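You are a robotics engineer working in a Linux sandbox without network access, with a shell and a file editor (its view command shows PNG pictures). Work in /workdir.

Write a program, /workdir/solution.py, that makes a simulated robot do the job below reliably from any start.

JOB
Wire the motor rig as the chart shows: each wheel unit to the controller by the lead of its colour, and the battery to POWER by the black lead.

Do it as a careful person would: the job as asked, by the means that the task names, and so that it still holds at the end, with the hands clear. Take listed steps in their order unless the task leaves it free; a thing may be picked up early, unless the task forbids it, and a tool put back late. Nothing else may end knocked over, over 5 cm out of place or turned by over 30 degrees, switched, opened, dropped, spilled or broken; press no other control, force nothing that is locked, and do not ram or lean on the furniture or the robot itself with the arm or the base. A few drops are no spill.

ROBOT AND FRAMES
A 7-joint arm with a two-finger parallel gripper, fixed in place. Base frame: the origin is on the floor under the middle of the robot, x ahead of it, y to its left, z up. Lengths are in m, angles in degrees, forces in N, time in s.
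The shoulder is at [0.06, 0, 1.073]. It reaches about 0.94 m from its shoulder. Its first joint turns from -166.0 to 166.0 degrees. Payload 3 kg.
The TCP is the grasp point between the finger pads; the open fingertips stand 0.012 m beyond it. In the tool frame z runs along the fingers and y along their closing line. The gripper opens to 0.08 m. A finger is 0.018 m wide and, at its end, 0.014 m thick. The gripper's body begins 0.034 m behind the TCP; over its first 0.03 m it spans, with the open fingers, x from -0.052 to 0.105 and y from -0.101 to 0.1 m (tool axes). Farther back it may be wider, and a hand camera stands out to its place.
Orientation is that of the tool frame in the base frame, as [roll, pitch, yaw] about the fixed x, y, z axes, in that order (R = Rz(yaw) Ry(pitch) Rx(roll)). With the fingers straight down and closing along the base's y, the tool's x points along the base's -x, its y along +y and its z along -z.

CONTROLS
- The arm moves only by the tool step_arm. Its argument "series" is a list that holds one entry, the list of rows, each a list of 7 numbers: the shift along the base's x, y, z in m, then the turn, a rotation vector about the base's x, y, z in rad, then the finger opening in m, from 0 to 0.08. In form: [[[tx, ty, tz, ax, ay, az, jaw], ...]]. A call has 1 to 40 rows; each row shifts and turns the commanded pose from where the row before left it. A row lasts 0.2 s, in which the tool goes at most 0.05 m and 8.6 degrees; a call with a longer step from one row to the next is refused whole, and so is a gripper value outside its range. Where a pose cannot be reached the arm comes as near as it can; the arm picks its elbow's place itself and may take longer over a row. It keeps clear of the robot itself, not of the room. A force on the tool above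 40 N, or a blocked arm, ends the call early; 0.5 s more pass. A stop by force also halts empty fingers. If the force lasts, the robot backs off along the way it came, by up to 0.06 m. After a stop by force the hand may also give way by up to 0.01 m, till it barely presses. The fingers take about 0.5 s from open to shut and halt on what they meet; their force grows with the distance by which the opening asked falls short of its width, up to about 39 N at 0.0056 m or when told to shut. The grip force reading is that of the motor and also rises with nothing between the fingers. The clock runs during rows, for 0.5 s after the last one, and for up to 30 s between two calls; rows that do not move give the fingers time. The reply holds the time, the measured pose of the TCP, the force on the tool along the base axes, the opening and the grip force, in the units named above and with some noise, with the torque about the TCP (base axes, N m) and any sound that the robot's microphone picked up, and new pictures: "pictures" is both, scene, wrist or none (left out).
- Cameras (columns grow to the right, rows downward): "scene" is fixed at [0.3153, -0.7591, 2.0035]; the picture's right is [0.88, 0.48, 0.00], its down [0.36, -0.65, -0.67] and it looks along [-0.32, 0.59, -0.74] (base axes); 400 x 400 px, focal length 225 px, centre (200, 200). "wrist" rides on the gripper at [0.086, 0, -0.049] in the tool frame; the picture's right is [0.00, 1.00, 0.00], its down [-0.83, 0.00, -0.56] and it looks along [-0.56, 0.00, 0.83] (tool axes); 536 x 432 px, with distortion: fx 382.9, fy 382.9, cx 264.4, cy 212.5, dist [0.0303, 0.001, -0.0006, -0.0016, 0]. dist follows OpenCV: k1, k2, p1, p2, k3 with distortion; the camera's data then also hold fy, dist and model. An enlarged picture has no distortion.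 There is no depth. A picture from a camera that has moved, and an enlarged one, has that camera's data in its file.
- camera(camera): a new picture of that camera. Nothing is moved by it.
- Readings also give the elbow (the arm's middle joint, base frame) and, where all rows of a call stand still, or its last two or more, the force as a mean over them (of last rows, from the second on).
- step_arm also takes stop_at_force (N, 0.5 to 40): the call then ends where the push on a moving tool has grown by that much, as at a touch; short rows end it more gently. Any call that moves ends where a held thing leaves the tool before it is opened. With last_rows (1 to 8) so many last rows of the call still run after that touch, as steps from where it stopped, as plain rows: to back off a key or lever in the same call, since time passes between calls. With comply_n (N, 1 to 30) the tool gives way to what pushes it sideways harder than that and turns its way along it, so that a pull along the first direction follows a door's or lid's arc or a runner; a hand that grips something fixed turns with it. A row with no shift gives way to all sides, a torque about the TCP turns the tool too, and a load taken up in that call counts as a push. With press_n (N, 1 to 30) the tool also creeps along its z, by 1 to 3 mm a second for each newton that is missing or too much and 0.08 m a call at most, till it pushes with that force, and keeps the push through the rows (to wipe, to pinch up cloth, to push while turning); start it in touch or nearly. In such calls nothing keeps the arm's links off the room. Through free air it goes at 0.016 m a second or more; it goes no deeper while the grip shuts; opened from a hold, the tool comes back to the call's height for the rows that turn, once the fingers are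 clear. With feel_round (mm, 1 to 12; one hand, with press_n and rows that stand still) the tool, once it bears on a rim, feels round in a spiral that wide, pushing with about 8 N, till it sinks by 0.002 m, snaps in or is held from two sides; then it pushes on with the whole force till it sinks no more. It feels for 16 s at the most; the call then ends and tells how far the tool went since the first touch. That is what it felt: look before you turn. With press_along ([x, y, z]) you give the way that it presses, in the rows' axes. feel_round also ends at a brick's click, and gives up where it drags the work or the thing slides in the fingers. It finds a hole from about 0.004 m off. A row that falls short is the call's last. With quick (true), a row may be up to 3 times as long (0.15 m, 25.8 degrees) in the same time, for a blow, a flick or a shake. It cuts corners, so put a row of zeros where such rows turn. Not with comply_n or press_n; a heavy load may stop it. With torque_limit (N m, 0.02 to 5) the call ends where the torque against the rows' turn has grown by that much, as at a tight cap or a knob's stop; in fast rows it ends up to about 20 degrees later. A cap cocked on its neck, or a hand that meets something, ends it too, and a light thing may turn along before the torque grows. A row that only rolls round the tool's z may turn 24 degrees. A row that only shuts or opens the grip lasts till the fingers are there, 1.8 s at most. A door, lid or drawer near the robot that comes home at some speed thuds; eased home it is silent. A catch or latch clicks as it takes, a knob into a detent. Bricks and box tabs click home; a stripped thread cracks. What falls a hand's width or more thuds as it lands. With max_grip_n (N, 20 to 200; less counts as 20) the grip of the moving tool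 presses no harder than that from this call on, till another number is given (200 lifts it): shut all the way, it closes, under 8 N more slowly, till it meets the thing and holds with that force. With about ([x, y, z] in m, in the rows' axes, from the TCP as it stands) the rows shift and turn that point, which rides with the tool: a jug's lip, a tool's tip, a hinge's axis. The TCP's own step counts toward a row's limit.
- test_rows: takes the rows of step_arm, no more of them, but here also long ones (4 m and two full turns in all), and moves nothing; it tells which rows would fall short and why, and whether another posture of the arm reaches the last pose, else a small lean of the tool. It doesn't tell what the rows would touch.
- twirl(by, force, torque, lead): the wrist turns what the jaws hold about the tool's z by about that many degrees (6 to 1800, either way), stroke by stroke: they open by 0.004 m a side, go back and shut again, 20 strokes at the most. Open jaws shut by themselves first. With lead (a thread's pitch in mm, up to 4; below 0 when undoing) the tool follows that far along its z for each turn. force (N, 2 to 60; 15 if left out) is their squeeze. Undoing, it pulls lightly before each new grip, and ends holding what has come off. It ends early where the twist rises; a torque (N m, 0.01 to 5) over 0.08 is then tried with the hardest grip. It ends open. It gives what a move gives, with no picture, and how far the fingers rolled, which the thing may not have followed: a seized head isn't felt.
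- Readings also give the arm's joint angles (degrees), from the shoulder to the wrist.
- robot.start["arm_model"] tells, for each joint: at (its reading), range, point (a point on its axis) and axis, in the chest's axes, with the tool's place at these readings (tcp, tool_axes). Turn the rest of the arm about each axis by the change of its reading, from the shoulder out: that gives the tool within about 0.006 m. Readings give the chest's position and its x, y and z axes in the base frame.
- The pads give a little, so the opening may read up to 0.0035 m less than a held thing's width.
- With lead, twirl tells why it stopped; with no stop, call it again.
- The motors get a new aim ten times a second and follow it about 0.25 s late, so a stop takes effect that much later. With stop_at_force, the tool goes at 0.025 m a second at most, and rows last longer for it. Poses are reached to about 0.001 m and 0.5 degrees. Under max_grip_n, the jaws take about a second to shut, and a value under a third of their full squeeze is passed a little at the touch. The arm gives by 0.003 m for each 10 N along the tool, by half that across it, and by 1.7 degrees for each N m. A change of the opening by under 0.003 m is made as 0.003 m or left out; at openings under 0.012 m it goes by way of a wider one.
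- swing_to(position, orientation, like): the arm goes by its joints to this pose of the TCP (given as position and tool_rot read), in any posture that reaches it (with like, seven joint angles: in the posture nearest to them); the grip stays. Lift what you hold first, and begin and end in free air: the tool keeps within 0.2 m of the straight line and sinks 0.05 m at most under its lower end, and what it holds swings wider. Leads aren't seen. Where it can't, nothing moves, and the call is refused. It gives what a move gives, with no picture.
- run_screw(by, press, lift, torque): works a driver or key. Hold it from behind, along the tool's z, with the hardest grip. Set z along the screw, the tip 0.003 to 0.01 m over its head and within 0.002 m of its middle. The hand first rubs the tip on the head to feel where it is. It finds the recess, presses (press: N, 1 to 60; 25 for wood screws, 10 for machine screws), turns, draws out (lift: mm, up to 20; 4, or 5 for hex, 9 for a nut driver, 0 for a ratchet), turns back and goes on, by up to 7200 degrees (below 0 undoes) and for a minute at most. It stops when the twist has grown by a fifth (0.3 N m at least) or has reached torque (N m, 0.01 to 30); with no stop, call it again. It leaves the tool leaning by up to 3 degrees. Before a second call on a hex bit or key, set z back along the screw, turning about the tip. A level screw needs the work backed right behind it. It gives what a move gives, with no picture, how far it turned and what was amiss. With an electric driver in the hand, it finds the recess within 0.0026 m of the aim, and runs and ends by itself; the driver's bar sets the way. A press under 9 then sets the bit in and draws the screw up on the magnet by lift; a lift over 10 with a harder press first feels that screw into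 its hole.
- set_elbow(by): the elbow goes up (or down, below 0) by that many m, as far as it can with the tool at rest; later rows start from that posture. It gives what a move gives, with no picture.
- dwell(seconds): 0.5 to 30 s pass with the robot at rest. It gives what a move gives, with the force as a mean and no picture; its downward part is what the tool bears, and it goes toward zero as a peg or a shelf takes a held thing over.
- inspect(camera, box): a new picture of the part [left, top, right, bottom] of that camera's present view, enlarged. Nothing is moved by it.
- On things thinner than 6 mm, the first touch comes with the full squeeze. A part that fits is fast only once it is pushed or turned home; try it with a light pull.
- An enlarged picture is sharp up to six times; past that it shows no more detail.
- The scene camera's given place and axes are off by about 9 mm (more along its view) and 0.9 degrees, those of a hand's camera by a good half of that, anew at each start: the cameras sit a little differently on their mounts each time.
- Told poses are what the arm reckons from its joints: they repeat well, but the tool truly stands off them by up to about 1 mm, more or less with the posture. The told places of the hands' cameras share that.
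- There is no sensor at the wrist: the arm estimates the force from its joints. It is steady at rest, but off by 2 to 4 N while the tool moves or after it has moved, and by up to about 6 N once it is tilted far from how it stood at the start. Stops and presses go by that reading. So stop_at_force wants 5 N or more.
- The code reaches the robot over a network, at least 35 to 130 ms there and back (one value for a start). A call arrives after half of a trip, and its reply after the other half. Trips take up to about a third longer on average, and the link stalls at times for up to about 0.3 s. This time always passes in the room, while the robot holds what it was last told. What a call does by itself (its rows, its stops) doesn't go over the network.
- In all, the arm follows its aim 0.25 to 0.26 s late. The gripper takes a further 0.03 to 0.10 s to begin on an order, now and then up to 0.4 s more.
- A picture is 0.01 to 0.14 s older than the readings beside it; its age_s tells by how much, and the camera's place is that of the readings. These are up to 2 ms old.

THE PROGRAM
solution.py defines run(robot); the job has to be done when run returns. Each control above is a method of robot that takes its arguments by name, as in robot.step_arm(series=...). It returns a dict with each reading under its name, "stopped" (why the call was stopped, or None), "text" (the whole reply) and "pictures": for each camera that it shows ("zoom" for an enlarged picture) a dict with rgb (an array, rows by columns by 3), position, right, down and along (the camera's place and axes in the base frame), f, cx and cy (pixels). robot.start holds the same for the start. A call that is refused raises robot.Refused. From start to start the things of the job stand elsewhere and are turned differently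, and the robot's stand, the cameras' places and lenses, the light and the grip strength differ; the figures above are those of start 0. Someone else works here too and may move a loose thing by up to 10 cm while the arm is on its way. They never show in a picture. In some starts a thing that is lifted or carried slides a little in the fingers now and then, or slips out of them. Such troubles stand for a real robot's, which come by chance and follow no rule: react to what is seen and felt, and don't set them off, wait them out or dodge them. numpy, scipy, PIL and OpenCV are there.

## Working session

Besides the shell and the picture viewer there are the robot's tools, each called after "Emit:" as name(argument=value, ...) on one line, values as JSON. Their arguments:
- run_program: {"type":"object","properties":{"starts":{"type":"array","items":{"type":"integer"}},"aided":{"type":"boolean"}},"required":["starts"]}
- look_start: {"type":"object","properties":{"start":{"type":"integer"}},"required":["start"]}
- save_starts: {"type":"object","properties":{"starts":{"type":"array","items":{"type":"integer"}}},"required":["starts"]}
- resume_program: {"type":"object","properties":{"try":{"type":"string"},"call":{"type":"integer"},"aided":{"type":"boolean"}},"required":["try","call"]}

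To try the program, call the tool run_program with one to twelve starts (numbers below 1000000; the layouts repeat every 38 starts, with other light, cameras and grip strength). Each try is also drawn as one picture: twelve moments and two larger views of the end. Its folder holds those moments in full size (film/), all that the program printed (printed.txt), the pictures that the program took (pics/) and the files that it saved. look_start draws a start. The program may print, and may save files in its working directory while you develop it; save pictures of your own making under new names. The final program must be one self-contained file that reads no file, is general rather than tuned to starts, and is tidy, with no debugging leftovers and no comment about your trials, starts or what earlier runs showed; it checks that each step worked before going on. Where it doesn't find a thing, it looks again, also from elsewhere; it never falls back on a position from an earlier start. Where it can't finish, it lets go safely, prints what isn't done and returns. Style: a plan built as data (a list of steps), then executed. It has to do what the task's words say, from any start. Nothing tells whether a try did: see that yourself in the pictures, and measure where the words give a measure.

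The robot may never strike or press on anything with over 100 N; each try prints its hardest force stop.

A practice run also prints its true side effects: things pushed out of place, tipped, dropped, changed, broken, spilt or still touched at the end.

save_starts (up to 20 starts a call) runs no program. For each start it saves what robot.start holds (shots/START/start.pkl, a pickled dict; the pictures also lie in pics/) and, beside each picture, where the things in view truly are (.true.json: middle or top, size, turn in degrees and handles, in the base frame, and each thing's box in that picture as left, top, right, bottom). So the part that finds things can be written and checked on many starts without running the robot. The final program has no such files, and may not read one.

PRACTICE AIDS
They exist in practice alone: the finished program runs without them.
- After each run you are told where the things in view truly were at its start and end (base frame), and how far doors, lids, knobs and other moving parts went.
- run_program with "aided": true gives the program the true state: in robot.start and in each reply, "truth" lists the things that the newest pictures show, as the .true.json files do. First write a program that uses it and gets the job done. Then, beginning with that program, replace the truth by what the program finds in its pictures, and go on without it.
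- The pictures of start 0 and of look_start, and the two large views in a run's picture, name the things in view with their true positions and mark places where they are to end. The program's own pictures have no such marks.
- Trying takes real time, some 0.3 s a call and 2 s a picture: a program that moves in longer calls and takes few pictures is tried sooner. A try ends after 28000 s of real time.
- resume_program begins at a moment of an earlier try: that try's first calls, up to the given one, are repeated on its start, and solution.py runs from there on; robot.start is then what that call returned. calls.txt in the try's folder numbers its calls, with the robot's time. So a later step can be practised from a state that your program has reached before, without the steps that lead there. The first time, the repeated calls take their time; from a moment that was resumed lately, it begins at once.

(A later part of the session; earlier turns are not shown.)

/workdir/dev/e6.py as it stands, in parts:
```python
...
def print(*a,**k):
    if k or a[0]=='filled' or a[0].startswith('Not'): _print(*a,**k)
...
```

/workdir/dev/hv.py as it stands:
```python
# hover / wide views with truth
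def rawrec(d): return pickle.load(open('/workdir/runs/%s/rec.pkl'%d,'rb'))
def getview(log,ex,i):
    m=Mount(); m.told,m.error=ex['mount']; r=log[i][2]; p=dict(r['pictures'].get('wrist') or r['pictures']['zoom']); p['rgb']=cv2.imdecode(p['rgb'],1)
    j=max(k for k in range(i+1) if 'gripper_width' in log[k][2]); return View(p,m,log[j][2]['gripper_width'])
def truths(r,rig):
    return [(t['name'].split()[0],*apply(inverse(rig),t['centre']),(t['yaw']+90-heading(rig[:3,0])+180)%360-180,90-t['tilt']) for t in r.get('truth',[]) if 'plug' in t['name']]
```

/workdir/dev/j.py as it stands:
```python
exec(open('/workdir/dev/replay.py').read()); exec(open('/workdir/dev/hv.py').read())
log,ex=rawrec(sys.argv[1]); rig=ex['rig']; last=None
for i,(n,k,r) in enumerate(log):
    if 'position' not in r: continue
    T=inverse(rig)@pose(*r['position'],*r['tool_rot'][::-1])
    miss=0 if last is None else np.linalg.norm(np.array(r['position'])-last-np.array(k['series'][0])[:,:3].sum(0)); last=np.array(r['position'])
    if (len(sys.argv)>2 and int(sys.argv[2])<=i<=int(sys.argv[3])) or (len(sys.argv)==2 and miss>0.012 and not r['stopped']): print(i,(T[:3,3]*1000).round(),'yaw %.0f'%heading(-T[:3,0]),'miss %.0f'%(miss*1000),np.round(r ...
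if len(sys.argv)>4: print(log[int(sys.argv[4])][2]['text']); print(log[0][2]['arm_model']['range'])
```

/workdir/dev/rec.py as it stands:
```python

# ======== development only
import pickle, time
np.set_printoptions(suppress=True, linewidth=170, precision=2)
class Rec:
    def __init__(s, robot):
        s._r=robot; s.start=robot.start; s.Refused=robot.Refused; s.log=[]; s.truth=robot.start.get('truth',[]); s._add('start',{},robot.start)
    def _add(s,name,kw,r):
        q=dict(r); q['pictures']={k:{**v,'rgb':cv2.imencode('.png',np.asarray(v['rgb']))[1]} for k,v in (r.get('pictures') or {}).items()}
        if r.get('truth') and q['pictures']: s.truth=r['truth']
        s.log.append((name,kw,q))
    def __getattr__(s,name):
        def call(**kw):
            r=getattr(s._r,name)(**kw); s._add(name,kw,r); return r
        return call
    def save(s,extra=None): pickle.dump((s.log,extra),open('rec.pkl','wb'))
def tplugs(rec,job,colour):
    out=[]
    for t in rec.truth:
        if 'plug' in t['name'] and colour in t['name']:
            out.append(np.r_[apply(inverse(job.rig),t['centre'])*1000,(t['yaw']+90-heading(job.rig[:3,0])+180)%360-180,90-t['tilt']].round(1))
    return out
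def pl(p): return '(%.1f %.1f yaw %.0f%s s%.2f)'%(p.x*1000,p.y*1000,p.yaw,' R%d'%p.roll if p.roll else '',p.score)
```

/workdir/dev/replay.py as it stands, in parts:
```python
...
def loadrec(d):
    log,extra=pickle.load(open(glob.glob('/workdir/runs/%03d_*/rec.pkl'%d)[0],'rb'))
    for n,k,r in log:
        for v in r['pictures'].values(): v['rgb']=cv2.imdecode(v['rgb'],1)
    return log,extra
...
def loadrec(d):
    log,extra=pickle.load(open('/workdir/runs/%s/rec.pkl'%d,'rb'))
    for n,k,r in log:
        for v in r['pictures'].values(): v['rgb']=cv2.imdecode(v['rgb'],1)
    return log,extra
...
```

```bash
cd /workdir/dev; cat p3_held.py; cat e5.py e6x.py; cat stops.py; ls /workdir/runs | tail -12
```

```text
# ---------------------------------------------------------------- the plug in the fingers

def held_edges(colour):
    """The edges of a plug's body that the camera sees between the fingers."""
    a, b, c = BODY_LENGTH / 2 / MM, BODY_WIDTH[colour] / 2 / MM, BODY_HEIGHT / 2 / MM - 0.07
    half = MM * np.array([
        [[-a, 4.2, -c], [-a, b - 0.5, -c]],         # back face, below
        [[-a, 0, c], [-a, b - 1.2, c]],             # back face, above
        [[-a, b, 0.4 - c], [-a, b, 2.2 - c]],       # back face, side
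        [[-a, b, 2.2 - c], [-a, b, 4.2 - c]],
        [[-a, b, 0], [-a, b, c - 2.5]],
        [[a - 0.4, 0, c], [a - 0.4, b - 2.5, c]],   # front, above
    ])
    return np.r_[half, half * [1, -1, 1]]


def hold_frame(x, y, z, tilt, yaw=0.0, roll=0.0):
    """A plug in the tool's frame, from its place and nose-down tilt with the hand at its usual lean."""
    return inverse(hand(0, 0, 0)) @ pose(x, y, z, yaw, tilt, roll)


def fit_held(view, colour, guess):
    """Measure how the plug sits in the fingers: hold_frame's values, and the share of its edges that fit."""
    edges = held_edges(colour)
    rear = edges[:, 0, 0] < 0
    level = view.tool @ inverse(hand(0, 0, 0))

    def strengths(tried, gap, used=rear):
        turns = Rotation.from_euler("xyz", tried[:, [5, 3, 4]], degrees=True).as_matrix()
        points = np.einsum("nij,ekj->neki", turns, edges[used]) + tried[:, None, None, :3]
        return np.log1p(np.linalg.norm(contrast(view, view.project(level, points), gap), axis=-1) / 2).sum(axis=1)

    def refine(start, doubt, reaches, used):
        return fit_edges([view], lambda v, p: v.project(v.tool @ hold_frame(*p), edges[used]), start,
                         [3 * MM, 0.3 * MM, 3 * MM, doubt, 0.2, 1.5], reaches, noise=0.5, prior=start * [1, 0, 1, 1, 0, 0])

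    steps = np.arange(-7, 7.1, 0.5) * MM
    tried = np.r_[guess[:4], 0, 0] * [1, 0, 1, 1, 0, 0] + grid(2 * steps[4:-4], [0], steps, np.arange(-36, 37, 4), [0], [0])
    score = strengths(tried, 5)
    starts = [np.array(guess)]
    for _ in range(3):
        starts.append(tried[np.argmax(score)])
        score[np.all(np.abs(tried - starts[-1])[:, :4] < [2.5 * MM, 1, 2.5 * MM, 10], axis=1)] = 0
    fits = []
    for best, credit in zip(starts, (1.5, 0, 0, 0)):
        for size, gap in ((1.0, 3), (0.4, 1.5)):
            steps = np.arange(-3, 3.1) * size
            tried = best + grid(0.5 * MM * steps, 0.25 * MM * steps[2:-2], 0.4 * MM * steps, 1.5 * steps, [0], 2 * steps[2:-2])
            best = tried[np.argmax(strengths(tried, gap))]
        best, seen = refine(best, 10, (2.5, 2), rear)
        fits.append((strengths(best[None], 1.2)[0] + credit - abs(best[3] - guess[3]) / 15, best, seen.mean()))
    _, best, share = max(fits, key=lambda fit: fit[0])

    # The back face alone gives the tilt to a few degrees; the front edge, or else the known tilt, settles it.
    likely = 0.3 * best[3] + 0.7 * guess[3] if abs(best[3] - guess[3]) < 4.5 else best[3]
    corner = edges[0, 0] * [1, 0, 1]
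    tried = np.array([[*(best[:3] + apply(pose(pitch=best[3]), corner) - apply(pose(pitch=tilt), corner)), tilt, *best[4:]]
                      for tilt in likely + np.arange(-5, 5.1, 0.25)])
    score = np.maximum(strengths(tried, 1.5, ~rear), 3.0) - ((tried[:, 3] - likely) / 4) ** 2
    return refine(tried[np.argmax(score)], 1.0, (4, 2.5), ~rear | (edges[:, 0, 1] != 0))[0], share


class Held:
    """The plug in the fingers, which square it up between their pads."""

    def __init__(self, socket, frame, origin):
        level = hand(0, 0, 0) @ frame
        tilt = -np.degrees(np.arcsin(level[2, 0]))
        self.forward = level[0, 0] > 0      # the pins point away from the camera
        self.values = np.array([level[0, 3], 0, level[2, 3], tilt, 0 if self.forward else 180, 0])
        self.socket = socket
        self.colour = socket.colour
        self.origin = origin                # the tool's pose above where it was taken
        self.on_edge = False
        self.tangled = False                # another lead is between the fingers too

    @property
    def frame(self):
        return hold_frame(*self.values)

    @property
    def tip(self):
        return self.frame @ pose(BODY_LENGTH / 2 + PIN_LENGTH[self.colour])

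    def covered(self, view):
        """Whether another lead lies over the plug, or a coloured one across the fingers."""
        width = BODY_WIDTH[self.colour]
        top = grid(np.linspace(-0.5, 0.3, 9) * BODY_LENGTH, np.linspace(-0.4, 0.4, 17) * width, [BODY_HEIGHT / 2])
        pad = grid([9], np.arange(2, 11), np.arange(-8, 5)) * MM + [0, width / 2, 0]
        coloured = np.max([view.colours[colour] for colour in COLOURS[:3]], axis=0).astype(np.float32)
        return max(sample(view.other_leads(self.colour), view.project(view.tool @ self.frame, top)).mean(),
                   sample(coloured, view.project(view.tool, np.r_[pad, pad * [1, -1, 1]])).mean()) > 0.05


# ---------------------------------------------------------------- room for the hand

def obstacles(sockets, plugs):
    """What stands on the table, as blocks: the frame at the middle of the top, half length and half width."""
    ys = [socket.y for socket in sockets]
    middle, half = (max(ys) + min(ys)) / 2, (max(ys) - min(ys)) / 2
    blocks = [(pose(0.05, middle, 21 * MM), 0.05, half + 0.05),     # the units
              (pose(0.27, middle, 0.4), 0.2, 1.0)]                  # the chart behind them
    for socket in sockets:
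        if socket.unit == "wheel unit":
            blocks.append((pose(0.045, socket.y, 39 * MM), 0.024, 0.024))
        if socket.filled:
            blocks.append((raised(socket.seat, 8 * MM), BODY_LENGTH / 2, BODY_WIDTH[socket.colour] / 2))
            blocks.append((pose(-BODY_LENGTH, socket.y, 5 * MM), SLEEVE_LENGTH, 3 * MM))
    for plug in plugs:
        blocks.append((raised(plug.frame, plug.section[1] / 2), BODY_LENGTH / 2, plug.section[0] / 2))
        blocks.append((raised(plug.frame, 4 * MM), BODY_LENGTH / 2 + SLEEVE_LENGTH, 5 * MM))
    return blocks


def clearance(tool, jaw, blocks, solid=False):
    """Least height of the hand above the table and the blocks. With solid, the gap between the fingers counts."""
    across = np.linspace(-101, 101, 21)
    finger = np.r_[grid([-9, 0, 9], [0, 5, 10, 14], [12]), grid([-10.5, 0, 10.5], [0, 9, 18], [-5]),
                   grid([-10.5, 0, 10.5], [22, 27], [-17])] * MM + [0, jaw / 2, 0]
    parts = [finger, finger * [1, -1, 1],
             grid([-19, 0, 19], across, [-34]) * MM, grid([-28, 28], across, [-60]) * MM,
             grid([-52, -40], across[5:-5], [-46]) * MM, grid([45, 75, 105], across[5:-5], [-34]) * MM]
    if solid:
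        parts.append(grid(np.linspace(-0.03, 0.03, 7), np.linspace(-jaw / 2, jaw / 2, 7), [0.008]))
    points = apply(tool, np.concatenate(parts))
    least = points[:, 2].min() + SOCKET_HEIGHT
    for frame, *half in blocks:
        local = apply(inverse(frame), points)
        least = local[np.all(np.abs(local[:, :2]) < np.add(half, 2 * MM), axis=1), 2].min(initial=least)
    return least


def grasps(plug, blocks, best_lean, best_spare):
    """The ways to take the plug that leave the hand room, the squarest first: the tool's pose and the opening."""
    best_tip = np.clip(plug.roll, -16, 16) if abs(plug.roll) < 60 else 0
    choices = [
        {0: 0, 180: 40},                                            # from behind or from the front
        {0: 0, 6: 2, -6: 2, 12: 5, -12: 5, 17: 9, -17: 9},          # turned against the plug
        {tip: abs(tip - best_tip) for tip in range(-16, 17, 4)},    # tipped to the side
        {best_lean: 0, best_lean + 6: 2, best_lean - 4: 3, best_lean - 8: 5},
        {GRIP_HEIGHT: 0, GRIP_HEIGHT + 3.5 * MM: 12},
        {-2 * MM: 0, -6 * MM: 3, -11 * MM: 14, 8 * MM: 14},         # along the plug
        {best_spare: 0, 5 * MM: 1.5},                               # spare opening
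    ]
    for way in sorted(itertools.product(*choices), key=lambda way: sum(c[k] for c, k in zip(choices, way))):
        side, twist, tip, lean, above, along, spare = way
        tool = plug.frame @ pose(along, roll=tip - plug.roll) @ hand(0, 0, above, side + twist, lean)
        jaw = plug.section[0] + spare + 22 * MM * np.radians(abs(twist)) + 14 * MM * np.radians(abs(tip - best_tip))
        if abs(heading(-tool[:3, 0])) < 125 and clearance(tool, jaw, blocks) > MM:
            yield tool, jaw


# ---------------------------------------------------------------- the order of the work

def lead_shape(right, left):
    """Points along a springy lead, from the plug at one frame to the plug at the other."""
    start, end = (apply(frame, [-BODY_LENGTH / 2, 0, 0])[:2] for frame in (right, left))
    along = (np.arange(45) + 0.5) / 45
    even = np.radians((heading(right[:3, 0]) + 180) * (1 - along) + heading(left[:3, 0]) * along)

    def points(bends):
        angles = even + np.sin(np.pi * np.outer(along, [1, 2])) @ bends
        return start + np.cumsum(np.c_[np.cos(angles), np.sin(angles)], axis=0) * LEAD_LENGTH / len(along)

    bends = least_squares(lambda bends: points(bends)[-1] - end, [0.0, 0.0]).x
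    return np.vstack([right[:2, 3], start, points(bends), left[:2, 3]])


def crowding(frame, cable):
    """From 0 to 1: how likely the fingers are to catch this cable when they take the plug at frame."""
    spine = apply(frame, np.outer([-20, -10, 0, 10], [MM, 0, 0]))[:, :2]
    return 1 / (1 + (np.linalg.norm(cable[:, None] - spine, axis=2).min() / (24 * MM)) ** 4)


class Forecast:
    """Foresees where the leads will lie, from the frame of the loose plug for each free socket.

    A stage of the work is given as the set of sockets that are still waiting.
    """

    def __init__(self, sockets, places):
        self.places = places
        self.pairs = {c: sorted((s for s in sockets if s.colour == c), key=lambda s: s.y) for c in COLOURS}
        self.shapes = {}

    def ends(self, colour, waiting):
        return {s: self.places[s] if s in waiting else s.seat for s in self.pairs[colour]}

    def cable(self, colour, waiting):
        key = (colour, *(s in waiting for s in self.pairs[colour]))
        if key not in self.shapes:
            self.shapes[key] = lead_shape(*self.ends(colour, waiting).values())
        return self.shapes[key]

    def other_cables(self, socket, waiting):
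        return [self.cable(colour, waiting) for colour in COLOURS if colour != socket.colour]

    def risk(self, socket, waiting):
        """How much other leads are in the way at this socket's plug; those that lie flat count less."""
        place = self.places[socket]
        lifted = 2.0 if place[0, 3] > -70 * MM else 1.0
        return sum((0.35 if set(pair) <= set(waiting) else lifted) * crowding(place, self.cable(colour, waiting))
                   for colour, pair in self.pairs.items() if colour != socket.colour)

    def order(self):
        """The order of the free sockets in which the leads are least in each other's way."""
        def cost(socket, waiting):
            right, left = self.ends(socket.colour, waiting - {socket}).values()
            crossing = np.clip(1 - (left - right)[1, 3] / (60 * MM), 0, 1)
            risk = self.risk(socket, waiting)
            return crossing + min(risk, 0.6 + 0.1 * risk)

        @lru_cache(maxsize=None)
        def best(waiting):
            ways = [(cost(s, waiting) + best(waiting - {s})[0], [s] + best(waiting - {s})[1])
                    for s in self.places if s in waiting]
            return min(ways, key=lambda way: way[0], default=(0.0, []))

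        return best(frozenset(self.places))[1]

    def moves_aside(self, order):
        """For each plug that would get buried: its socket, the turn before which to move it, and the cables to shun."""
        for turn, socket in enumerate(order):
            risks = [self.risk(socket, order[earlier:]) - 0.01 * earlier for earlier in range(turn + 1)]
            if risks[-1] > min(risks) + 0.4:
                yield socket, np.argmin(risks), self.other_cables(socket, order[turn:])

    def drawback(self, socket, frame, cables):
        """How ill a spot suits this socket's plug: on a lead, its own lead on a plug, or that lead out of shape."""
        right, left = {**self.ends(socket.colour, self.places), socket: frame}.values()
        span, own = (left - right)[:2, 3], lead_shape(right, left)
        return (sum(crowding(frame, cable) for cable in self.other_cables(socket, self.places) + list(cables))
                + 0.6 * sum(crowding(place, own) for s, place in self.places.items() if s.colour != socket.colour)
                + np.abs(span - np.clip(span, [-0.08, 0.07], [0.08, 0.28])) @ [3, 8])


_print=print
def print(*a,**k):
    if k or a[0]=='filled' or a[0].startswith('Not'): _print(*a,**k)
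U=np.array([1e3,1e3,1e3,1,1,1])
LIMIT=800
def instrument(job,rec):
    out=open('log.txt','w'); arm=job.arm; job.ev=[]; job.gaps=[]
    def say(*a): print('[%d]'%(len(rec.log)-1),*a,file=out,flush=True)
    def ev(s): job.ev.append('%d:%s'%(len(rec.log)-1,s))
    def wrap(name,after=None,before=None,o=job):
        f=getattr(o,name)
        def g(*a,**k):
            if before: before(*a)
            try: r=f(*a,**k)
            except Trouble as e:
                if not hasattr(e,'said'): e.said=1; say('  TROUBLE in',name,e); ev(str(e).replace('the ','')[:24] if 'arm was' not in str(e) else str(e)[20:60])
                raise
            if after: after(r,*a)
            return r
        setattr(o,name,g)
    near=lambda c,p: min(tplugs(rec,job,c)+[np.zeros(5)],key=lambda t:np.linalg.norm(t[:3]-p*1000))
    wrap('find_rig'); wrap('survey'); wrap('check')
    wrap('find_plugs',lambda r,a:say('rig',job.rig[:3,3]*1000,round(heading(job.rig[:3,0]),2),'mount',arm.mount.error*U,'\n',*[c+''.join(map(pl,p)) for c,p in job.plugs.items()]))
    def start(s,a): job.cur=s; say('CONNECT',s,a)
    wrap('connect',before=start)
    def aside(s,c,a): job.cur=s; say('ASIDE',s,a); ev('aside')
    wrap('move_aside',before=aside)
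    def saw(r,v,*a):
        if hasattr(job,'cur'): c=job.cur.colour; say('  saw',c,*map(pl,r.get(c,[])),*tplugs(rec,job,c))
    wrap('note_plugs',saw)
    def loc0(s): job.n0=len(rec.log)
    wrap('locate',lambda r,s:ev('search%d'%(len(rec.log)-job.n0)) if len(rec.log)-job.n0>1 else 0,loc0)
    wrap('pick',lambda r,p,a:say('  picked',arm.opening,arm.reading['grasp_force'],job.held.values*U,'cover',job.held.covered(arm.last_view),job.held.tangled))
    wrap('lay_down',before=lambda *a:say('  LAY DOWN'))
    wrap('press_home',before=lambda s,g:(say('  PRESS HOME',g),ev('press')))
    def pres(seen,s):
        P=inverse(job.rig)@arm.last_view.tool@job.held.frame; c=apply(P,[-0.0005,0,0]); t=near(s.colour,c)
        say('  hold',job.held.values*U,*(('err',c*1000-t[:3],round(np.degrees(-P[2,0])-t[4],1),'yaw',t[3]) if t.any() else ()))
    wrap('present',pres)
    def mv(r,*a):
        if arm.reading['time_s']>LIMIT: raise SystemError('too long')
        if 'feel_round' in rec.log[-1][1]: ev('feel')
        if 'pop' in str(arm.reading.get('heard')): ev('POP')
        if arm.reading['stopped']: say('    STOP',arm.reading['stopped'][:200])
        if job.held is not None and hasattr(job,'cur') and job.depth()>-0.0025:
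            P=inverse(job.rig@pose(0,job.cur.y))@arm.tool@job.held.tip; say('      ',(P[:3,3]*1000).round(1),'F',(arm.force@job.rig[:3,:3]).round(1),arm.reading.get('heard',''))
        elif arm.reading.get('heard'): say('    heard',arm.reading['heard'])
    wrap('move',mv,o=arm)
    wrap('lift_elbow',lambda r:ev('elbow') if rec.log[-1][0]=='set_elbow' else 0,o=arm)
    global gap_at
    g0=gap_at
    def gap_at(v,r,s):
        g=g0(v,r,s); job.gaps.append('-' if g is None else '%.1f'%(g*1000)); return g
    job.wrap=wrap; job.say=say; job.note=ev
_run=run; _Job=Job
def tweak(job): pass
def run(robot):
    global Job
    rec=Rec(robot); job=_Job(rec); instrument(job,rec); tweak(job); Job=lambda r:job
    try:
        _run(rec); job.arm.look()
    finally:
        print('filled',sum(s.filled for s in job.sockets),*job.ev,'|',*job.gaps[-8:]); rec.save({'rig':job.rig,'mount':(job.arm.mount.told,job.arm.mount.error),'ys':[(s.colour,s.unit,s.y) for s in job.sockets]})
LIMIT=1100
def tweak(job):
    rng=np.random.default_rng(int(np.asarray(job.arm.robot.start['pictures']['wrist']['rgb']).sum())%100000); arm=job.arm
    def drop(tag):
        job.note('DROP'+tag); job.say('  DROP',tag); arm.grip(0.03); arm.grip(0.0); job.check_grip()
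    if rng.random()<MIX:
        job.note('RANDOM')
        def order(F):
            S=list(F.places); O=[[S[i] for i in rng.permutation(len(S))] for _ in range(300)]
            cross=lambda s,w:np.diff([f[1,3] for f in F.ends(s.colour,w).values()])[0]<0.05
            return max(O,key=lambda o:sum(min(F.risk(s,o[i:]),1)-9*cross(s,o[i+1:]) for i,s in enumerate(o)))
        Forecast.order=order; Forecast.moves_aside=lambda F,o:[]
        return
    p0=job.present
    def present(s):
        k=rng.integers(4) if rng.random()<0.35 else -1
        if k==0: drop('lift')
        if k==1: arm.move(job.before(s,-0.045,z=0.03)); drop('carry')
        p0(s)
        if k==2: drop('45')
        if k==3: arm.move(job.before(s,-0.004),step=0.01); drop('face')
    job.present=present
exec(open('/workdir/dev/replay.py').read())
log,ex=loadrec(sys.argv[1]); rig=pose(.5557,.5853,.7797,45.1) if ex is None else ex['rig']
def line(i):
    n,k,r=log[i]
    if 'position' not in r: return print(i,n)
    T=inverse(rig)@pose(*r['position'],*r['tool_rot'][::-1])
    print(i,n,{a:b for a,b in k.items() if a!='series'},len(k.get('series',[[]])[0]),(T[:3,3]*1000).round(1),'yaw %.1f lean %.1f'%(heading(-T[:3,0]),r['tool_rot'][1]),'F',(r['contact_force']@rig[:3,:3]).round(1),r['gripper_width'],r['time_s'],(r['stopped'] or '')[:110],r.get('heard',''))
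if len(sys.argv)>2:
    for i in range(int(sys.argv[2]),int(sys.argv[3])+1): line(i)
else:
    for i,(n,k,r) in enumerate(log):
        if r.get('stopped'): line(i-1); line(i)
015_start45
015_start46
015_start57
016_start43
017_start38
017_start39
017_start41
017_start42
017_start43
017_start44
017_start47
017_start54
```

```bash
cd /workdir/dev; python3 stops.py 017_start38 20 42; head -60 ../runs/017_start38/log.txt | cut -c1-220
```

```text
20 step_arm {} 5 [ -20.7 -178.2   10.9] yaw 0.1 lean 10.0 F [-8.9 -1.   2.6] 0.019 53.5  
21 step_arm {} 5 [ -17.1 -178.3   11. ] yaw 0.1 lean 10.1 F [-5.3 -0.8  0.3] 0.019 55.0  snap
22 step_arm {} 4 [ -15.6 -178.    11. ] yaw 0.1 lean 10.0 F [-7.9 -1.4  1. ] 0.019 56.4  
23 step_arm {} 4 [ -15.4 -178.1   11.1] yaw 0.1 lean 9.9 F [-15.2  -0.7   3. ] 0.019 57.7  
24 step_arm {} 2 [ -15.4 -178.1   11.1] yaw 0.1 lean 9.9 F [-4.  -0.8  0.6] 0.019 58.7  
25 step_arm {} 2 [ -14.5 -178.3   11. ] yaw 0.1 lean 9.9 F [ 0.6 -1.6  0.2] 0.027 59.8  
26 step_arm {'stop_at_force': 7} 2 [ -14.3 -178.2   52. ] yaw 0.1 lean 9.9 F [ 1.8 -0.9 -2.1] 0.027 62.0  
27 step_arm {'pictures': 'wrist'} 4 [ -59.3 -180.7   42.3] yaw -8.9 lean 10.1 F [ 2.8 -1.  -0.1] 0.04 63.4  
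28 step_arm {} 4 [ -51.8 -181.6   -3.2] yaw -8.9 lean 10.0 F [ 1.3 -1.2  0. ] 0.0211 67.8  
29 step_arm {'stop_at_force': 7} 8 [ -52.1 -181.6  -22.5] yaw -8.9 lean 10.0 F [ 1.3 -1.5  1.5] 0.0211 70.0  
30 step_arm {} 2 [ -52.1 -181.6  -22.6] yaw -8.9 lean 10.0 F [ 1.3 -0.8  1.1] 0.013 71.1  
31 step_arm {'pictures': 'wrist'} 6 [ -54.4 -179.2   15.2] yaw -8.0 lean 8.7 F [-1.1  0.1 -4.1] 0.0133 73.3 stopped in row 5: the force on the tool passed its limit at 159 N (the readings are from after the stop); the  pop
32 step_arm {} 2 [ -56.9 -176.8   24.8] yaw -7.8 lean 7.4 F [ 12.6  -2.9 -32.9] 0.013 74.3  
33 step_arm {} 1 [ -57.9 -176.3   20.8] yaw -7.8 lean 6.2 F [ 12.7  -0.9 -19.8] 0.013 75.2 stopped in row 1: the force on the tool passed its limit at 48 N (the readings are from after the stop); the c 
34 step_arm {} 2 [ -57.3 -176.2   24.5] yaw -8.0 lean 5.8 F [  9.7  -2.8 -14.9] 0.013 76.3 stopped in row 2: the force on the tool passed its limit at 40 N (the readings are from after the stop); the c 
35 step_arm {} 1 [ -58.5 -175.8   25.5] yaw -8.0 lean 4.6 F [ 10.5  -2.8 -16.2] 0.013 77.5 stopped in row 1: the force on the tool passed its limit at 40 N (the readings are from after the stop); the c 
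36 step_arm {} 1 [ -59.1 -176.4   33.9] yaw -8.0 lean 4.0 F [ 18.3  -4.5 -34.8] 0.013 78.3  
37 step_arm {} 1 [ -56.2 -167.7   42.3] yaw -8.1 lean 5.4 F [ 2.2 -0.9  1. ] 0.0133 79.2 stopped in row 1: the force on the tool passed its limit at 190 N (the readings are from after the stop); the  
38 step_arm {} 5 [ -71.5 -121.7    6.8] yaw -0.5 lean 10.2 F [ 1.8 -1.3  0.4] 0.013 80.9  
39 step_arm {'stop_at_force': 6} 12 [ -69.9 -120.6  -20. ] yaw -0.0 lean 9.9 F [ 1.6 -1.3  1.5] 0.013 84.2 stopped in row 12: the force on the tool changed by as much as was asked; the commanded pose now lies on the r 
40 step_arm {} 2 [ -69.8 -120.7  -19.9] yaw -0.0 lean 9.9 F [ 1.6 -1.4  1.2] 0.0211 85.4  
41 step_arm {'stop_at_force': 7} 2 [ -70.6 -120.4   51.1] yaw -0.0 lean 9.9 F [ 2.8 -1.3 -1.1] 0.0211 89.0  
42 step_arm {'pictures': 'wrist'} 5 [ -50.6 -233.1   84.4] yaw -0.0 lean 9.9 F [ 2.5 -1.2 -0.9] 0.04 90.5  
[8] rig [553.41 587.42 779.52] 45.11 mount [ 1.06 -4.63 -4.79  0.26 -0.07  0.41] 
 red(-93.5 31.7 yaw -0 s0.91)(-98.7 129.1 yaw 7 s0.89) green(-94.1 -57.6 yaw -17 s0.92)(-134.5 -148.7 yaw -22 s0.90) blue(-68.8 198.7 yaw -10 s0.92)(-48.5 296.6 yaw -9 s0.86) black(-49.8 -182.6 yaw -9 s0.93)(-64.9 -281.4
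[8] CONNECT green lead to the wheel unit 0
[9]   saw green (-134.1 -148.7 yaw -25 s0.94) [-94.  -57.8 -32.5 -21.1   0. ] [-134.5 -149.   -32.4  -25.1    0. ]
[13]   picked 0.019 40.8 [  2.61   0.   -11.38   0.02   0.     0.  ] cover False False
[15]   hold [  2.5    0.03 -10.74   0.25  -0.03  -0.06] err [-0.02  0.63 -0.09] 0.4 yaw -0.1
[18]        [-2.  -0.2  0.2] F [ 1.3 -0.4  0.5] 
[19]        [2.2 0.4 0.1] F [-3.2 -1.3  1.1] 
[20]        [3.8 0.3 0.1] F [-8.8 -1.1  2.5] 
[21]        [7.5 0.1 0.2] F [-7.1 -0.9  1.2] snap
[22]        [8.9 0.4 0.2] F [-7.8 -1.5  1. ] 
[23]        [9.1 0.4 0.2] F [-15.1  -0.7   3. ] 
[24]        [9.1 0.4 0.2] F [-4.  -0.8  0.6] 
[26] CONNECT black lead to the controller 0
[27]   saw black (-49.9 -182.5 yaw -9 s0.69) [ -49.7 -183.1  -32.4   -9.1    0. ] [ -65.5 -282.   -32.3   -9.1    0. ]
[31]   TROUBLE in move the arm was stopped in row 5: the force on the tool passed its limit at 159 N (the readings are from after the stop); the commanded pose is now the measured one
[31] CONNECT black lead to the controller 1
[31]   LAY DOWN
[32]   TROUBLE in move the hand did not get there
[32] CONNECT black lead to the controller 2
[32]   LAY DOWN
[33]   TROUBLE in move the arm was stopped in row 1: the force on the tool passed its limit at 48 N (the readings are from after the stop); the commanded pose is now the measured one
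[33] CONNECT black lead to the controller 3
[33]   LAY DOWN
[34]   TROUBLE in move the arm was stopped in row 2: the force on the tool passed its limit at 40 N (the readings are from after the stop); the commanded pose is now the measured one
[34] CONNECT black lead to the controller 4
[34]   LAY DOWN
[35]   TROUBLE in move the arm was stopped in row 1: the force on the tool passed its limit at 40 N (the readings are from after the stop); the commanded pose is now the measured one
[35] CONNECT black lead to the controller 5
[35]   LAY DOWN
[36]   TROUBLE in move the hand did not get there
[36] CONNECT red lead to the wheel unit 0
[36]   LAY DOWN
[37]   TROUBLE in move the arm was stopped in row 1: the force on the tool passed its limit at 190 N (the readings are from after the stop); the commanded pose is now the measured one
[37] CONNECT red lead to the wheel unit 1
[37]   LAY DOWN
[39]     STOP stopped in row 12: the force on the tool changed by as much as was asked; the commanded pose now lies on the row's line, as far along as the tool got
[46]   saw red (-98.9 128.7 yaw 7 s0.96) [-98.6 128.1 -32.6   6.9   0. ] [-93.9  31.3 -32.5  -3.1   0. ]
[50]   picked 0.019 41.7 [  1.65   0.   -11.69   0.1    0.     0.  ] cover False False
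[52]   hold [  1.75  -0.   -11.27   0.34  -0.02  -0.11] err [-0.29  0.19 -0.77] 0.2 yaw -0.1
[55]        [-1.1 -0.7  0.2] F [-0.  -0.6 -0.5] 
[56]        [2.3 0.  0.2] F [-4.2 -1.3  1.1] 
[57]        [ 4.4  0.1 -0.1] F [-9.2 -3.9  2. ] 
[58]        [ 7.6  0.1 -0.1] F [-6.1 -2.   1.5] 
[59]        [ 9.1  0.  -0.1] F [-8.6 -1.6  1.7] snap
[60]        [ 9.1  0.1 -0.2] F [-18.2  -4.3   4.5] 
[61]        [ 9.1  0.1 -0. ] F [-4.3 -0.9  0.6] 
[63] CONNECT blue lead to the controller 0
[64]   saw blue (-68.5 198.7 yaw -12 s0.96) [-48.1 295.6 -32.7 -12.1   0. ] [-68.8 198.8 -32.7 -12.1   0. ]
[68]   picked 0.019 40.9 [  1.53   0.   -11.34   0.01   0.     0.  ] cover False False
[70]   hold [  1.43   0.02 -11.39   0.33  -0.01   0.2 ] err [-0.05  0.51 -0.71] 0.2 yaw -0.1
[73]        [-1.5 -0.1  0.5] F [ 1.3 -1.4 -0.1] 
[74]        [ 2.3 -0.1  0.2] F [-3.7 -1.2  0.5] 
[75]        [3.9 0.  0. ] F [-8.5 -3.7  1.4] 
[76]        [ 7.4 -0.1  0.3] F [-7.6 -1.3  1.2] 
[77]        [9.  0.  0.3] F [-7.1 -2.   2.7] snap
[78]        [ 9.1 -0.1  0.2] F [-16.4  -1.8   5.4] 
[79]        [9.  0.  0.2] F [-1.9 -1.3  1.6] 
[81] CONNECT blue lead to the wheel unit 0
[82]   saw blue (-47.4 293.9 yaw 43 s0.96) [-47.4 293.5 -32.7  42.9   0. ] [-13.4 -26.9   0.5  -0.1   0. ]
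```

```bash
cd /workdir/dev; ls ../runs/017_start38 ../runs/017_start38/pics | head -60; cat fl.py; python3 - <<'E'
exec(open('/workdir/dev/replay.py').read())
log,ex=loadrec('017_start38')
for i in (31,32,33,37): print(log[i][2]['text'][:900]); print(log[i][1])
E
```

```text
../runs/017_start38:
calls.txt
film
film.png
log.txt
pics
printed.txt
rec.pkl
solution.py

../runs/017_start38/pics:
000_scene.json
000_scene.png
000_wrist.json
000_wrist.png
001_wrist.json
001_wrist.png
002_wrist.json
002_wrist.png
003_wrist.json
003_wrist.png
005_wrist.json
005_wrist.png
006_wrist.json
006_wrist.png
008_wrist.json
008_wrist.png
009_wrist.json
009_wrist.png
010_wrist.json
010_wrist.png
012_wrist.json
012_wrist.png
018_wrist.json
018_wrist.png
020_wrist.json
020_wrist.png
021_zoom.json
021_zoom.png
036_wrist.json
036_wrist.png
041_wrist.json
041_wrist.png
055_wrist.json
055_wrist.png
057_wrist.json
057_wrist.png
058_wrist.json
058_wrist.png
059_wrist.json
059_wrist.png
061_wrist.json
061_wrist.png
066_wrist.json
066_wrist.png
067_wrist.json
067_wrist.png
069_zoom.json
069_zoom.png
083_wrist.json
# first far views and last view of runs
exec(open('/workdir/dev/replay.py').read())
def rawrec(d): return pickle.load(open('/workdir/runs/%s/rec.pkl'%d,'rb'))
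ims=[]
for a in sys.argv[2:]:
    d,_,ks=a.partition(':'); log,ex=rawrec(d); W=[i for i,(n,k,r) in enumerate(log) if r['pictures']]
    def far():
        F=[i for i in W if 'position' in log[i][2] and abs(log[i][2]['position'][2]-1.08)<0.012 and i>0]
        return F[:2][::-1]+[W[-1]]
    for i in (far() if not ks else [max(w for w in W if w<=int(k)) for k in ks.split(',')]):
        p=log[i][2]['pictures']; im=cv2.imdecode((p.get('wrist') or p.get('zoom') or p.get('scene'))['rgb'],1); im=(255*(im/255)**0.75).astype(np.uint8); txt(im,'%s %d'%(d,i)); ims.append(im)
c=int(sys.argv[1]); sheet(ims,c,scale=min(1,1650/536/c))
time_s: 73.3
position: [0.642, 0.4224, 0.7946]
tool_rot: [179.0, 8.7, -142.9]
contact_force: [-0.9, -0.7, -4.1]
torque: [-0.46, 0.49, -0.21]
gripper_width: 0.0133
grasp_force: 41.6
joint angles: [27.4, 48.2, 9.5, 91.7, -10.4, 32.2, 4.4]
elbow: [0.3108, 0.145, 1.223]
joints allow a turn about the tool's z of: [150.0, -240.0]
chest position: [0.0001, 0.0003, 1.0728]
chest axes: [[1.0, 0.0, -0.0001], [0.0, 1.0, 0.0], [0.0001, 0.0, 1.0]]
heard: pop
stops so far: 1, the hardest at 159 N
stopped in row 5: the force on the tool passed its limit at 159 N (the readings are from after the stop); the commanded pose is now the measured one
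{'series': [[[0.0, 0.0, 0.015999999999999986, 0.0, 0.0, 0.0, 0.0], [0.0, 0.0, 0.015999999999999986, 0.0, 0.0, 0.0, 0.0], [0.0, 0.0, 0.015999999999999986, 0.0, 0.0, 0.0, 0.0], [0.0, 0.0, 0.015999999999999986, 0.0, 0.0, 0.0, 0.0], [0.0, 0.0, 0.0, 0.0, 0.0, 0.0, 0.0], [0.0, 0.0, 0.0, 0.0, 0.0, 0.0, 0.0]]], 'pictures': 'wrist'}
time_s: 74.3
position: [0.6385, 0.4223, 0.8042]
tool_rot: [179.0, 7.4, -142.7]
contact_force: [10.9, 6.9, -32.9]
torque: [-0.54, 0.71, -0.16]
gripper_width: 0.013
grasp_force: 40.8
joint angles: [27.3, 46.9, 9.9, 92.0, -10.1, 34.5, 4.3]
elbow: [0.3081, 0.1441, 1.2299]
joints allow a turn about the tool's z of: [150.0, -240.0]
chest position: [0.0005, 0.0006, 1.0729]
chest axes: [[1.0, 0.0, -0.0006], [0.0, 1.0, -0.0005], [0.0006, 0.0005, 1.0]]
stops so far: 1, the hardest at 159 N
{'series': [[[0.0, 0.0, 0.013398240287197383, 0.0, 0.0, 0.0, 0.0], [0.0, 0.0, 0.013398240287197383, 0.0, 0.0, 0.0, 0.0]]]}
time_s: 75.2
position: [0.6375, 0.422, 0.8002]
tool_rot: [178.8, 6.2, -142.7]
contact_force: [9.6, 8.4, -19.8]
torque: [0.03, 0.6, 0.0]
gripper_width: 0.013
grasp_force: 40.7
joint angles: [27.2, 47.5, 10.0, 91.2, -9.9, 35.9, 4.0]
elbow: [0.309, 0.144, 1.2269]
joints allow a turn about the tool's z of: [150.0, -240.0]
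chest position: [0.0009, 0.0007, 1.0729]
chest axes: [[1.0, 0.0, -0.001], [0.0, 1.0, -0.0006], [0.001, 0.0006, 1.0]]
stops so far: 2, the hardest at 159 N
stopped in row 1: the force on the tool passed its limit at 48 N (the readings are from after the stop); the commanded pose is now the measured one
{'series': [[[0.0, 0.0, 0.01719829958613206, 0.0, 0.0, 0.0, 0.0]]]}
time_s: 79.2
position: [0.6326, 0.4292, 0.8217]
tool_rot: [178.4, 5.4, -143.0]
contact_force: [2.2, 0.9, 1.0]
torque: [-0.27, 0.55, 0.04]
gripper_width: 0.0133
grasp_force: 40.8
joint angles: [27.5, 45.8, 10.6, 90.5, -9.1, 39.2, 4.4]
elbow: [0.304, 0.144, 1.235]
joints allow a turn about the tool's z of: [140.0, -240.0]
chest position: [-0.0003, -0.0, 1.0729]
chest axes: [[1.0, 0.0, 0.0002], [0.0, 1.0, 0.0], [-0.0002, 0.0, 1.0]]
stops so far: 5, the hardest at 190 N
stopped in row 1: the force on the tool passed its limit at 190 N (the readings are from after the stop); the commanded pose is now the measured one
{'series': [[[0.0, 0.0, 0.008098700299516093, 0.0, 0.0, 0.0, 0.0]]]}
```

```bash
cd /workdir/dev; python3 fl.py 3 017_start38:27,31,42
```

```text
(no output)
```

View /workdir/pics/m.png

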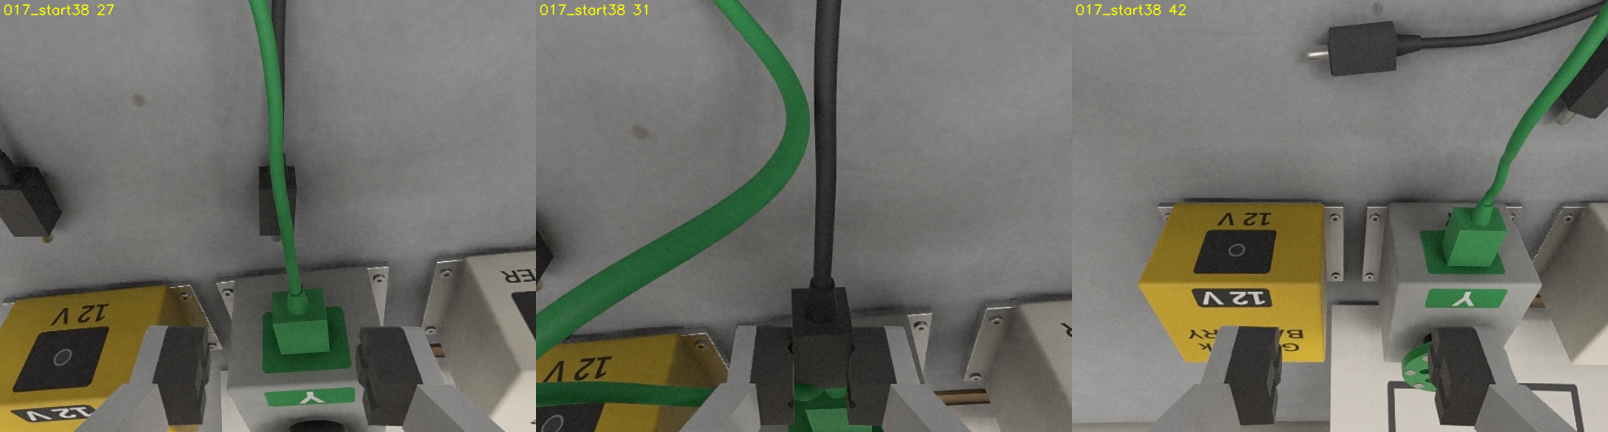

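```bash
cd /workdir/dev; grep -v '^\[[0-9]*\]        ' ../runs/017_start38/log.txt | sed -n 38,140p | cut -c1-200 | grep -v 'hold\|picked' | head -50; echo; python3 stops.py 017_start47 | cut -c1-230
```

```text
[81] CONNECT blue lead to the wheel unit 0
[82]   saw blue (-47.4 293.9 yaw 43 s0.96) [-47.4 293.5 -32.7  42.9   0. ] [-13.4 -26.9   0.5  -0.1   0. ]
[99] CONNECT green lead to the controller 0
[100]   saw green (-156.0 -62.7 yaw 56 R25 s0.77) [-156.3  -64.8  -30.5   53.9    9. ] [ -13.7 -176.8    3.6   -1.1    2. ]
[101]   saw green (-155.3 -63.2 yaw 54 s0.86) [-156.3  -64.8  -30.5   53.9    9. ]
[118] CONNECT black lead to the battery 0
[119]   saw black (-84.8 -228.5 yaw -82 s0.73) [ -84.5 -229.   -32.4    3.9   -1. ]
[120]   saw black (-84.7 -229.1 yaw -82 s0.93) (-70.8 -129.3 yaw -21 s0.83) [ -71.5 -130.   -31.4   70.9    4. ] [ -84.5 -229.   -32.4    3.9   -1. ]
[121]   saw black (-84.3 -228.8 yaw -84 s0.89) [ -71.5 -130.   -31.4   70.9    4. ] [ -84.5 -229.   -32.4    3.9   -1. ]
[138] CONNECT red lead to the controller 0
[139]   saw red (-93.3 31.6 yaw -4 s0.85) [-13.  171.1  -0.6  -0.1  -2. ] [-93.9  31.3 -32.5  -4.1   0. ]
[161]   TROUBLE in check not every plug is home
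[161] CONNECT black lead to the controller 0
[162]   saw black [ -84.6 -279.9  -28.3   72.9   18. ] [ -13.2 -289.2    0.7 -178.1    0. ]
[163]   saw black (-83.8 -280.6 yaw -32 R-30 s0.73) [ -84.6 -279.9  -28.3   72.9   18. ] [ -13.2 -289.2    0.7 -178.1    0. ]
[164]   saw black (-82.7 -279.8 yaw -29 s0.86) [ -84.6 -279.9  -28.3   72.9   18. ] [ -13.2 -289.2    0.7 -178.1    0. ]
[169]     heard pop
[188]   TROUBLE in check not every plug is home
[188] CONNECT black lead to the battery 0
[190]   saw black (-20.1 -259.5 yaw -102 s0.82) [ -13.5  -73.5    0.5 -167.1    0. ] [ -23.7 -260.2  -27.3 -170.1   26. ]
[191]   saw black [ -13.5  -73.5    0.5 -167.1    0. ] [ -23.7 -260.2  -27.3 -170.1   26. ]
[192]   saw black (-17.6 -253.2 yaw 114 R30 s0.64) [ -13.5  -73.5    0.5 -167.1    0. ] [ -23.7 -260.2  -27.3 -170.1   26. ]
[193]   saw black (-21.3 -257.4 yaw -95 R-30 s0.74) [ -13.5  -73.5    0.5 -167.1    0. ] [ -23.7 -260.2  -27.3 -170.1   26. ]
[193]   TROUBLE in pick the hand has no room at the plug
[193] CONNECT black lead to the battery 1
[195]   saw black [ -13.5  -73.5    0.5 -167.1    0. ] [ -23.7 -260.2  -27.3 -170.1   26. ]
[196]   saw black (-19.7 -259.5 yaw -102 s0.78) [ -13.5  -73.5    0.5 -167.1    0. ] [ -23.7 -260.2  -27.3 -170.1   26. ]
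[197]   saw black [ -13.5  -73.5    0.5 -167.1    0. ] [ -23.7 -260.2  -27.3 -170.1   26. ]
[198]   saw black (-18.3 -262.5 yaw -111 s0.75) [ -13.5  -73.5    0.5 -167.1    0. ] [ -23.7 -260.2  -27.3 -170.1   26. ]
[199]   saw black [ -13.5  -73.5    0.5 -167.1    0. ] [ -23.7 -260.2  -27.3 -170.1   26. ]
[200]   saw black (-18.7 -256.9 yaw -98 s0.74) [ -13.5  -73.5    0.5 -167.1    0. ] [ -23.7 -260.2  -27.3 -170.1   26. ]
[201]   saw black [ -13.5  -73.5    0.5 -167.1    0. ] [ -23.7 -260.2  -27.3 -170.1   26. ]
[202]   saw black (-21.8 -259.6 yaw -99 R-30 s0.74) [ -13.5  -73.5    0.5 -167.1    0. ] [ -23.7 -260.2  -27.3 -170.1   26. ]
[203]   saw black [ -13.5  -73.5    0.5 -167.1    0. ] [ -23.7 -260.2  -27.3 -170.1   26. ]
[204]   saw black [ -13.5  -73.5    0.5 -167.1    0. ] [ -23.7 -260.2  -27.3 -170.1   26. ]
[205]   saw black [ -13.5  -73.5    0.5 -167.1    0. ] [ -23.7 -260.2  -27.3 -170.1   26. ]
[206]   saw black [ -13.5  -73.5    0.5 -167.1    0. ]
[207]   saw black [ -13.5  -73.5    0.5 -167.1    0. ] [ -23.7 -260.2  -27.3 -170.1   26. ]
[208]   saw black (-17.7 -259.6 yaw -104 s0.79) [ -13.5  -73.5    0.5 -167.1    0. ] [ -23.7 -260.2  -27.3 -170.1   26. ]
[209]   saw black [ -13.5  -73.5    0.5 -167.1    0. ] [ -23.7 -260.2  -27.3 -170.1   26. ]
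[209]   TROUBLE in locate no loose black plug is to be seen
[209] CONNECT black lead to the battery 2
[211]   saw black (-20.1 -259.5 yaw -99 s0.79) [ -13.5  -73.5    0.5 -167.1    0. ] [ -23.7 -260.2  -27.3 -170.1   26. ]
[212]   saw black [ -13.5  -73.5    0.5 -167.1    0. ] [ -23.7 -260.2  -27.3 -170.1   26. ]
[213]   saw black (-16.6 -253.7 yaw 110 R30 s0.64) [ -13.5  -73.5    0.5 -167.1    0. ] [ -23.7 -260.2  -27.3 -170.1   26. ]
[214]   saw black (-19.6 -256.6 yaw -83 s0.76) [ -13.5  -73.5    0.5 -167.1    0. ] [ -23.7 -260.2  -27.3 -170.1   26. ]
[214]   TROUBLE in pick the hand has no room at the plug
[214] CONNECT black lead to the battery 3
[216]   saw black [ -13.5  -73.5    0.5 -167.1    0. ] [ -23.7 -260.2  -27.3 -170.1   26. ]
[217]   saw black (-19.8 -259.5 yaw -102 s0.75) [ -13.5  -73.5    0.5 -167.1    0. ] [ -23.7 -260.2  -27.3 -170.1   26. ]

35 step_arm {} 2 [-25.  275.8  11.9] yaw -0.0 lean 10.1 F [-0.8  0.9 -0.9] 0.0189 70.6  
36 step_arm {} 7 [-20.1 275.7  11.7] yaw 0.1 lean 10.1 F [-1.3 -0.   0.2] 0.0 72.4 stopped in row 7: the held thing left the tool; the commanded pose is now the measured one 
115 step_arm {'stop_at_force': 7} 8 [-83.2  13.7 -20.8] yaw -15.4 lean 10.1 F [ 2.1 -0.3  3.6] 0.027 200.0  
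116 step_arm {} 2 [-83.   14.  -18.9] yaw -15.3 lean 10.2 F [-2.2  0.9  5.3] 0.0189 200.8 stopped in row 1: the force on the tool passed its limit at 40 N (the readings are from after the stop); the c 
118 step_arm {} 6 [-70.2  74.7   8.9] yaw -0.3 lean 9.9 F [-0.1 -0.2  0.4] 0.0189 204.6  
119 step_arm {'stop_at_force': 6} 12 [-70.2  73.6 -19.7] yaw 0.3 lean 9.6 F [-0.1  0.5  0.8] 0.0189 207.8 stopped in row 12: the force on the tool changed by as much as was asked; the commanded pose now lies on the r 
```

```bash
cd /workdir/dev; grep -v '^\[[0-9]*\]        ' ../runs/017_start39/log.txt | cut -c1-260 | head -30; python3 j.py 017_start39 0 16; cat t1.py t2.py
```

```text
[7]   TROUBLE in survey not all sockets are made out
[14] rig [484.12 444.32 780.03] 44.97 mount [ 2.67 -5.14  3.11  0.7  -0.65 -0.34] 
 red(-85.4 41.3 yaw -9 s0.91)(-70.3 139.9 yaw -9 s0.95) green(-129.1 -107.2 yaw -5 s0.94)(-106.6 -7.4 yaw -12 s0.94) blue(-157.1 168.3 yaw -15 s0.94)(-130.0 264.6 yaw -16 s0.89) black(-62.3 -186.8 yaw -5 s0.94)(-53.7 -87.1 yaw -5 s0.85)
[14] CONNECT blue lead to the controller 0
[16]   saw blue (-157.1 168.3 yaw -16 s0.93) [-129.8  265.   -32.8  -16.     0. ] [-156.7  168.8  -32.9  -16.     0. ]
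[20]   picked 0.019 42.8 [  1.98   0.   -11.07  -0.51   0.     0.  ] cover False False
[22]   hold [  1.88   0.02 -10.52  -0.22  -0.01   0.07] err [-0.59 -0.18 -0.52] 0.3 yaw 0.0
[33] CONNECT green lead to the controller 0
[34]   saw green [-106.4   -7.2  -33.   -11.     0. ] [-129.7 -107.   -33.1   -7.     0. ]
[35]   saw green (-129.1 -106.8 yaw -9 s0.93) (-106.7 -7.1 yaw -12 s0.69) [-106.4   -7.2  -33.   -11.     0. ] [-129.7 -107.   -33.1   -7.     0. ]
[36]   saw green (-106.8 -7.0 yaw -11 s0.86) [-106.4   -7.2  -33.   -11.     0. ] [-129.7 -107.   -33.1   -7.     0. ]
[40]   picked 0.019 43.2 [  1.75   0.   -10.76  -0.21   0.     0.  ] cover True True
[40]   TROUBLE in connect the plug has to be freed from another lead first
[40] CONNECT green lead to the controller 1
[40]   LAY DOWN
[47]   saw green (-129.4 -106.4 yaw -9 s0.96) (-188.4 -6.7 yaw -2 s0.83) [-188.4   -7.3  -33.    -2.     0. ] [-128.9 -106.3  -33.1   -9.     0. ]
[51]   picked 0.019 43.4 [  1.59   0.   -10.87   0.1    0.     0.  ] cover True True
[51]   TROUBLE in connect the plug has to be freed from another lead first
[51] CONNECT green lead to the controller 2
[51]   LAY DOWN
[58]   saw green (-88.4 89.5 yaw 4 s0.96) [-88.7  89.6 -33.    4.    0. ]
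[62]   picked 0.019 42.9 [  1.42   0.   -11.24   0.1    0.     0.  ] cover False False
[64]   hold [  1.68  -0.02 -10.91   0.03   0.06   0.15] err [-0.79  0.23 -0.2 ] 0.1 yaw 0.0
[75] CONNECT blue lead to the wheel unit 0
[76]   saw blue (-136.3 219.0 yaw 70 s0.81) [-135.5  218.3  -32.9   70.     0. ]
[78]   saw blue (-135.7 219.2 yaw 70 s0.95) [-135.5  218.3  -32.9   70.     0. ]
[82]   picked 0.019 42.9 [  2.44   0.   -10.93   0.24   0.     0.  ] cover False False
[84]   hold [  1.72  -0.05 -10.45   0.42   0.03   0.09] err [-0.8  -0.67  0.38] 0.2 yaw 1.0
[95] CONNECT black lead to the controller 0
[96]   saw black (-54.0 -86.8 yaw -6 s0.95) [-53.3 -87.1 -33.1  -6.    0. ] [ -62.4 -186.8  -33.2   -6.     0. ]
0 [-199.   -1.  316.] yaw -45 miss 0 [ 51. -24.  -4. 140.  -2.  64.  48.] 0.0801  ['arm_model']
1 [-165.    0.  373.] yaw 2 miss 1 [ 58. -23. -10. 131.  -4.  67.   4.] 0.04  []
2 [-256.  134.  299.] yaw 1 miss 0 [ 65. -29.   2. 146.   1.  62.  21.] 0.04  []
3 [-252. -146.  299.] yaw 1 miss 1 [ 49. -32. -22. 146. -13.  64. -10.] 0.04  []
4 [ -49. -233.   84.] yaw 1 miss 1 [ 46.  26. -22. 121.  28.  28. -44.] 0.04  []
5 [-53. -83.  85.] yaw 1 miss 1 [ 64.  21. -24. 130.  24.  22. -26.] 0.04  []
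6 [-56.  67.  85.] yaw 1 miss 1 [ 79.  21. -24. 131.  17.  21.  -5.] 0.04  []
7 [-58. 217.  85.] yaw 1 miss 1 [ 94.  26. -25. 123.  15.  25.  13.] 0.04  []
8 [-200.  159.  260.] yaw 0 miss 0 [100. -17. -31. 140. -11.  56.  31.] 0.04  []
9 [-200. -162.  259.] yaw 0 miss 1 [ 82. -28. -53. 140. -25.  60.   0.] 0.04  []
exec(open('/workdir/dev/replay.py').read())
ims=[]
for d in sys.argv[1:]:
    log,_=loadrec(d); job=Job(Play(log)); V=[]; lk=job.arm.look
    job.arm.look=lambda *a,**k:(V.append(lk(*a,**k)),V[-1])[1]
    try: job.find_rig(); job.survey()
    except Trouble as e: print(e)
    print(d,'rig',job.rig[:3,3]*1000,round(heading(job.rig[:3,0]),2),'mount',job.arm.mount.error*[1e3,1e3,1e3,1,1,1],np.array([s.y*1000 for s in job.sockets]))
    for v in [V[i] for i in (1,2,3,5)]:
        im=v.rgb.astype(np.uint8).copy(); im[...,2]=np.where(v.mask('black')>0,160,im[...,2]); draw(im,v.project(job.rig,panel_edges([s.y for s in job.sockets]))); draw(im,v.project(v.tool,finger_edges(v.jaw))); ims.append(im)
sheet(ims,4,scale=0.85)
exec(open('/workdir/dev/replay.py').read())
_f=fit_rig; _a=align_rig; _s=spot_controller
def show(t,r): print(t,r[:3,3]*1000,round(heading(r[:3,0]),2),job.arm.mount.error*[1e3,1e3,1e3,1,1,1])
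def fit_rig(*a,**k):
    r=_f(*a,**k); global SEEN; SEEN=r[1]; show('fit %d %.2f'%(len(a[0]),r[1].mean()),r[0]); return r
def align_rig(*a):
    r=_a(*a); show('align',r); return r
def spot_controller(*a):
    r=_s(*a)
    if r is not None: show('spot',r)
    return r
for d in sys.argv[1:]:
    log,_=loadrec(d); job=Job(Play(log)); print(d)
    try: job.find_rig(); job.survey()
    except Trouble as e: print(e)Traceback (most recent call last):
  File "/workdir/dev/j.py", line 6, in <module>
    miss=0 if last is None else np.linalg.norm(np.array(r['position'])-last-np.array(k['series'][0])[:,:3].sum(0)); last=np.array(r['position'])
                                                                                     ~^^^^^^^^^^
KeyError: 'series'
```

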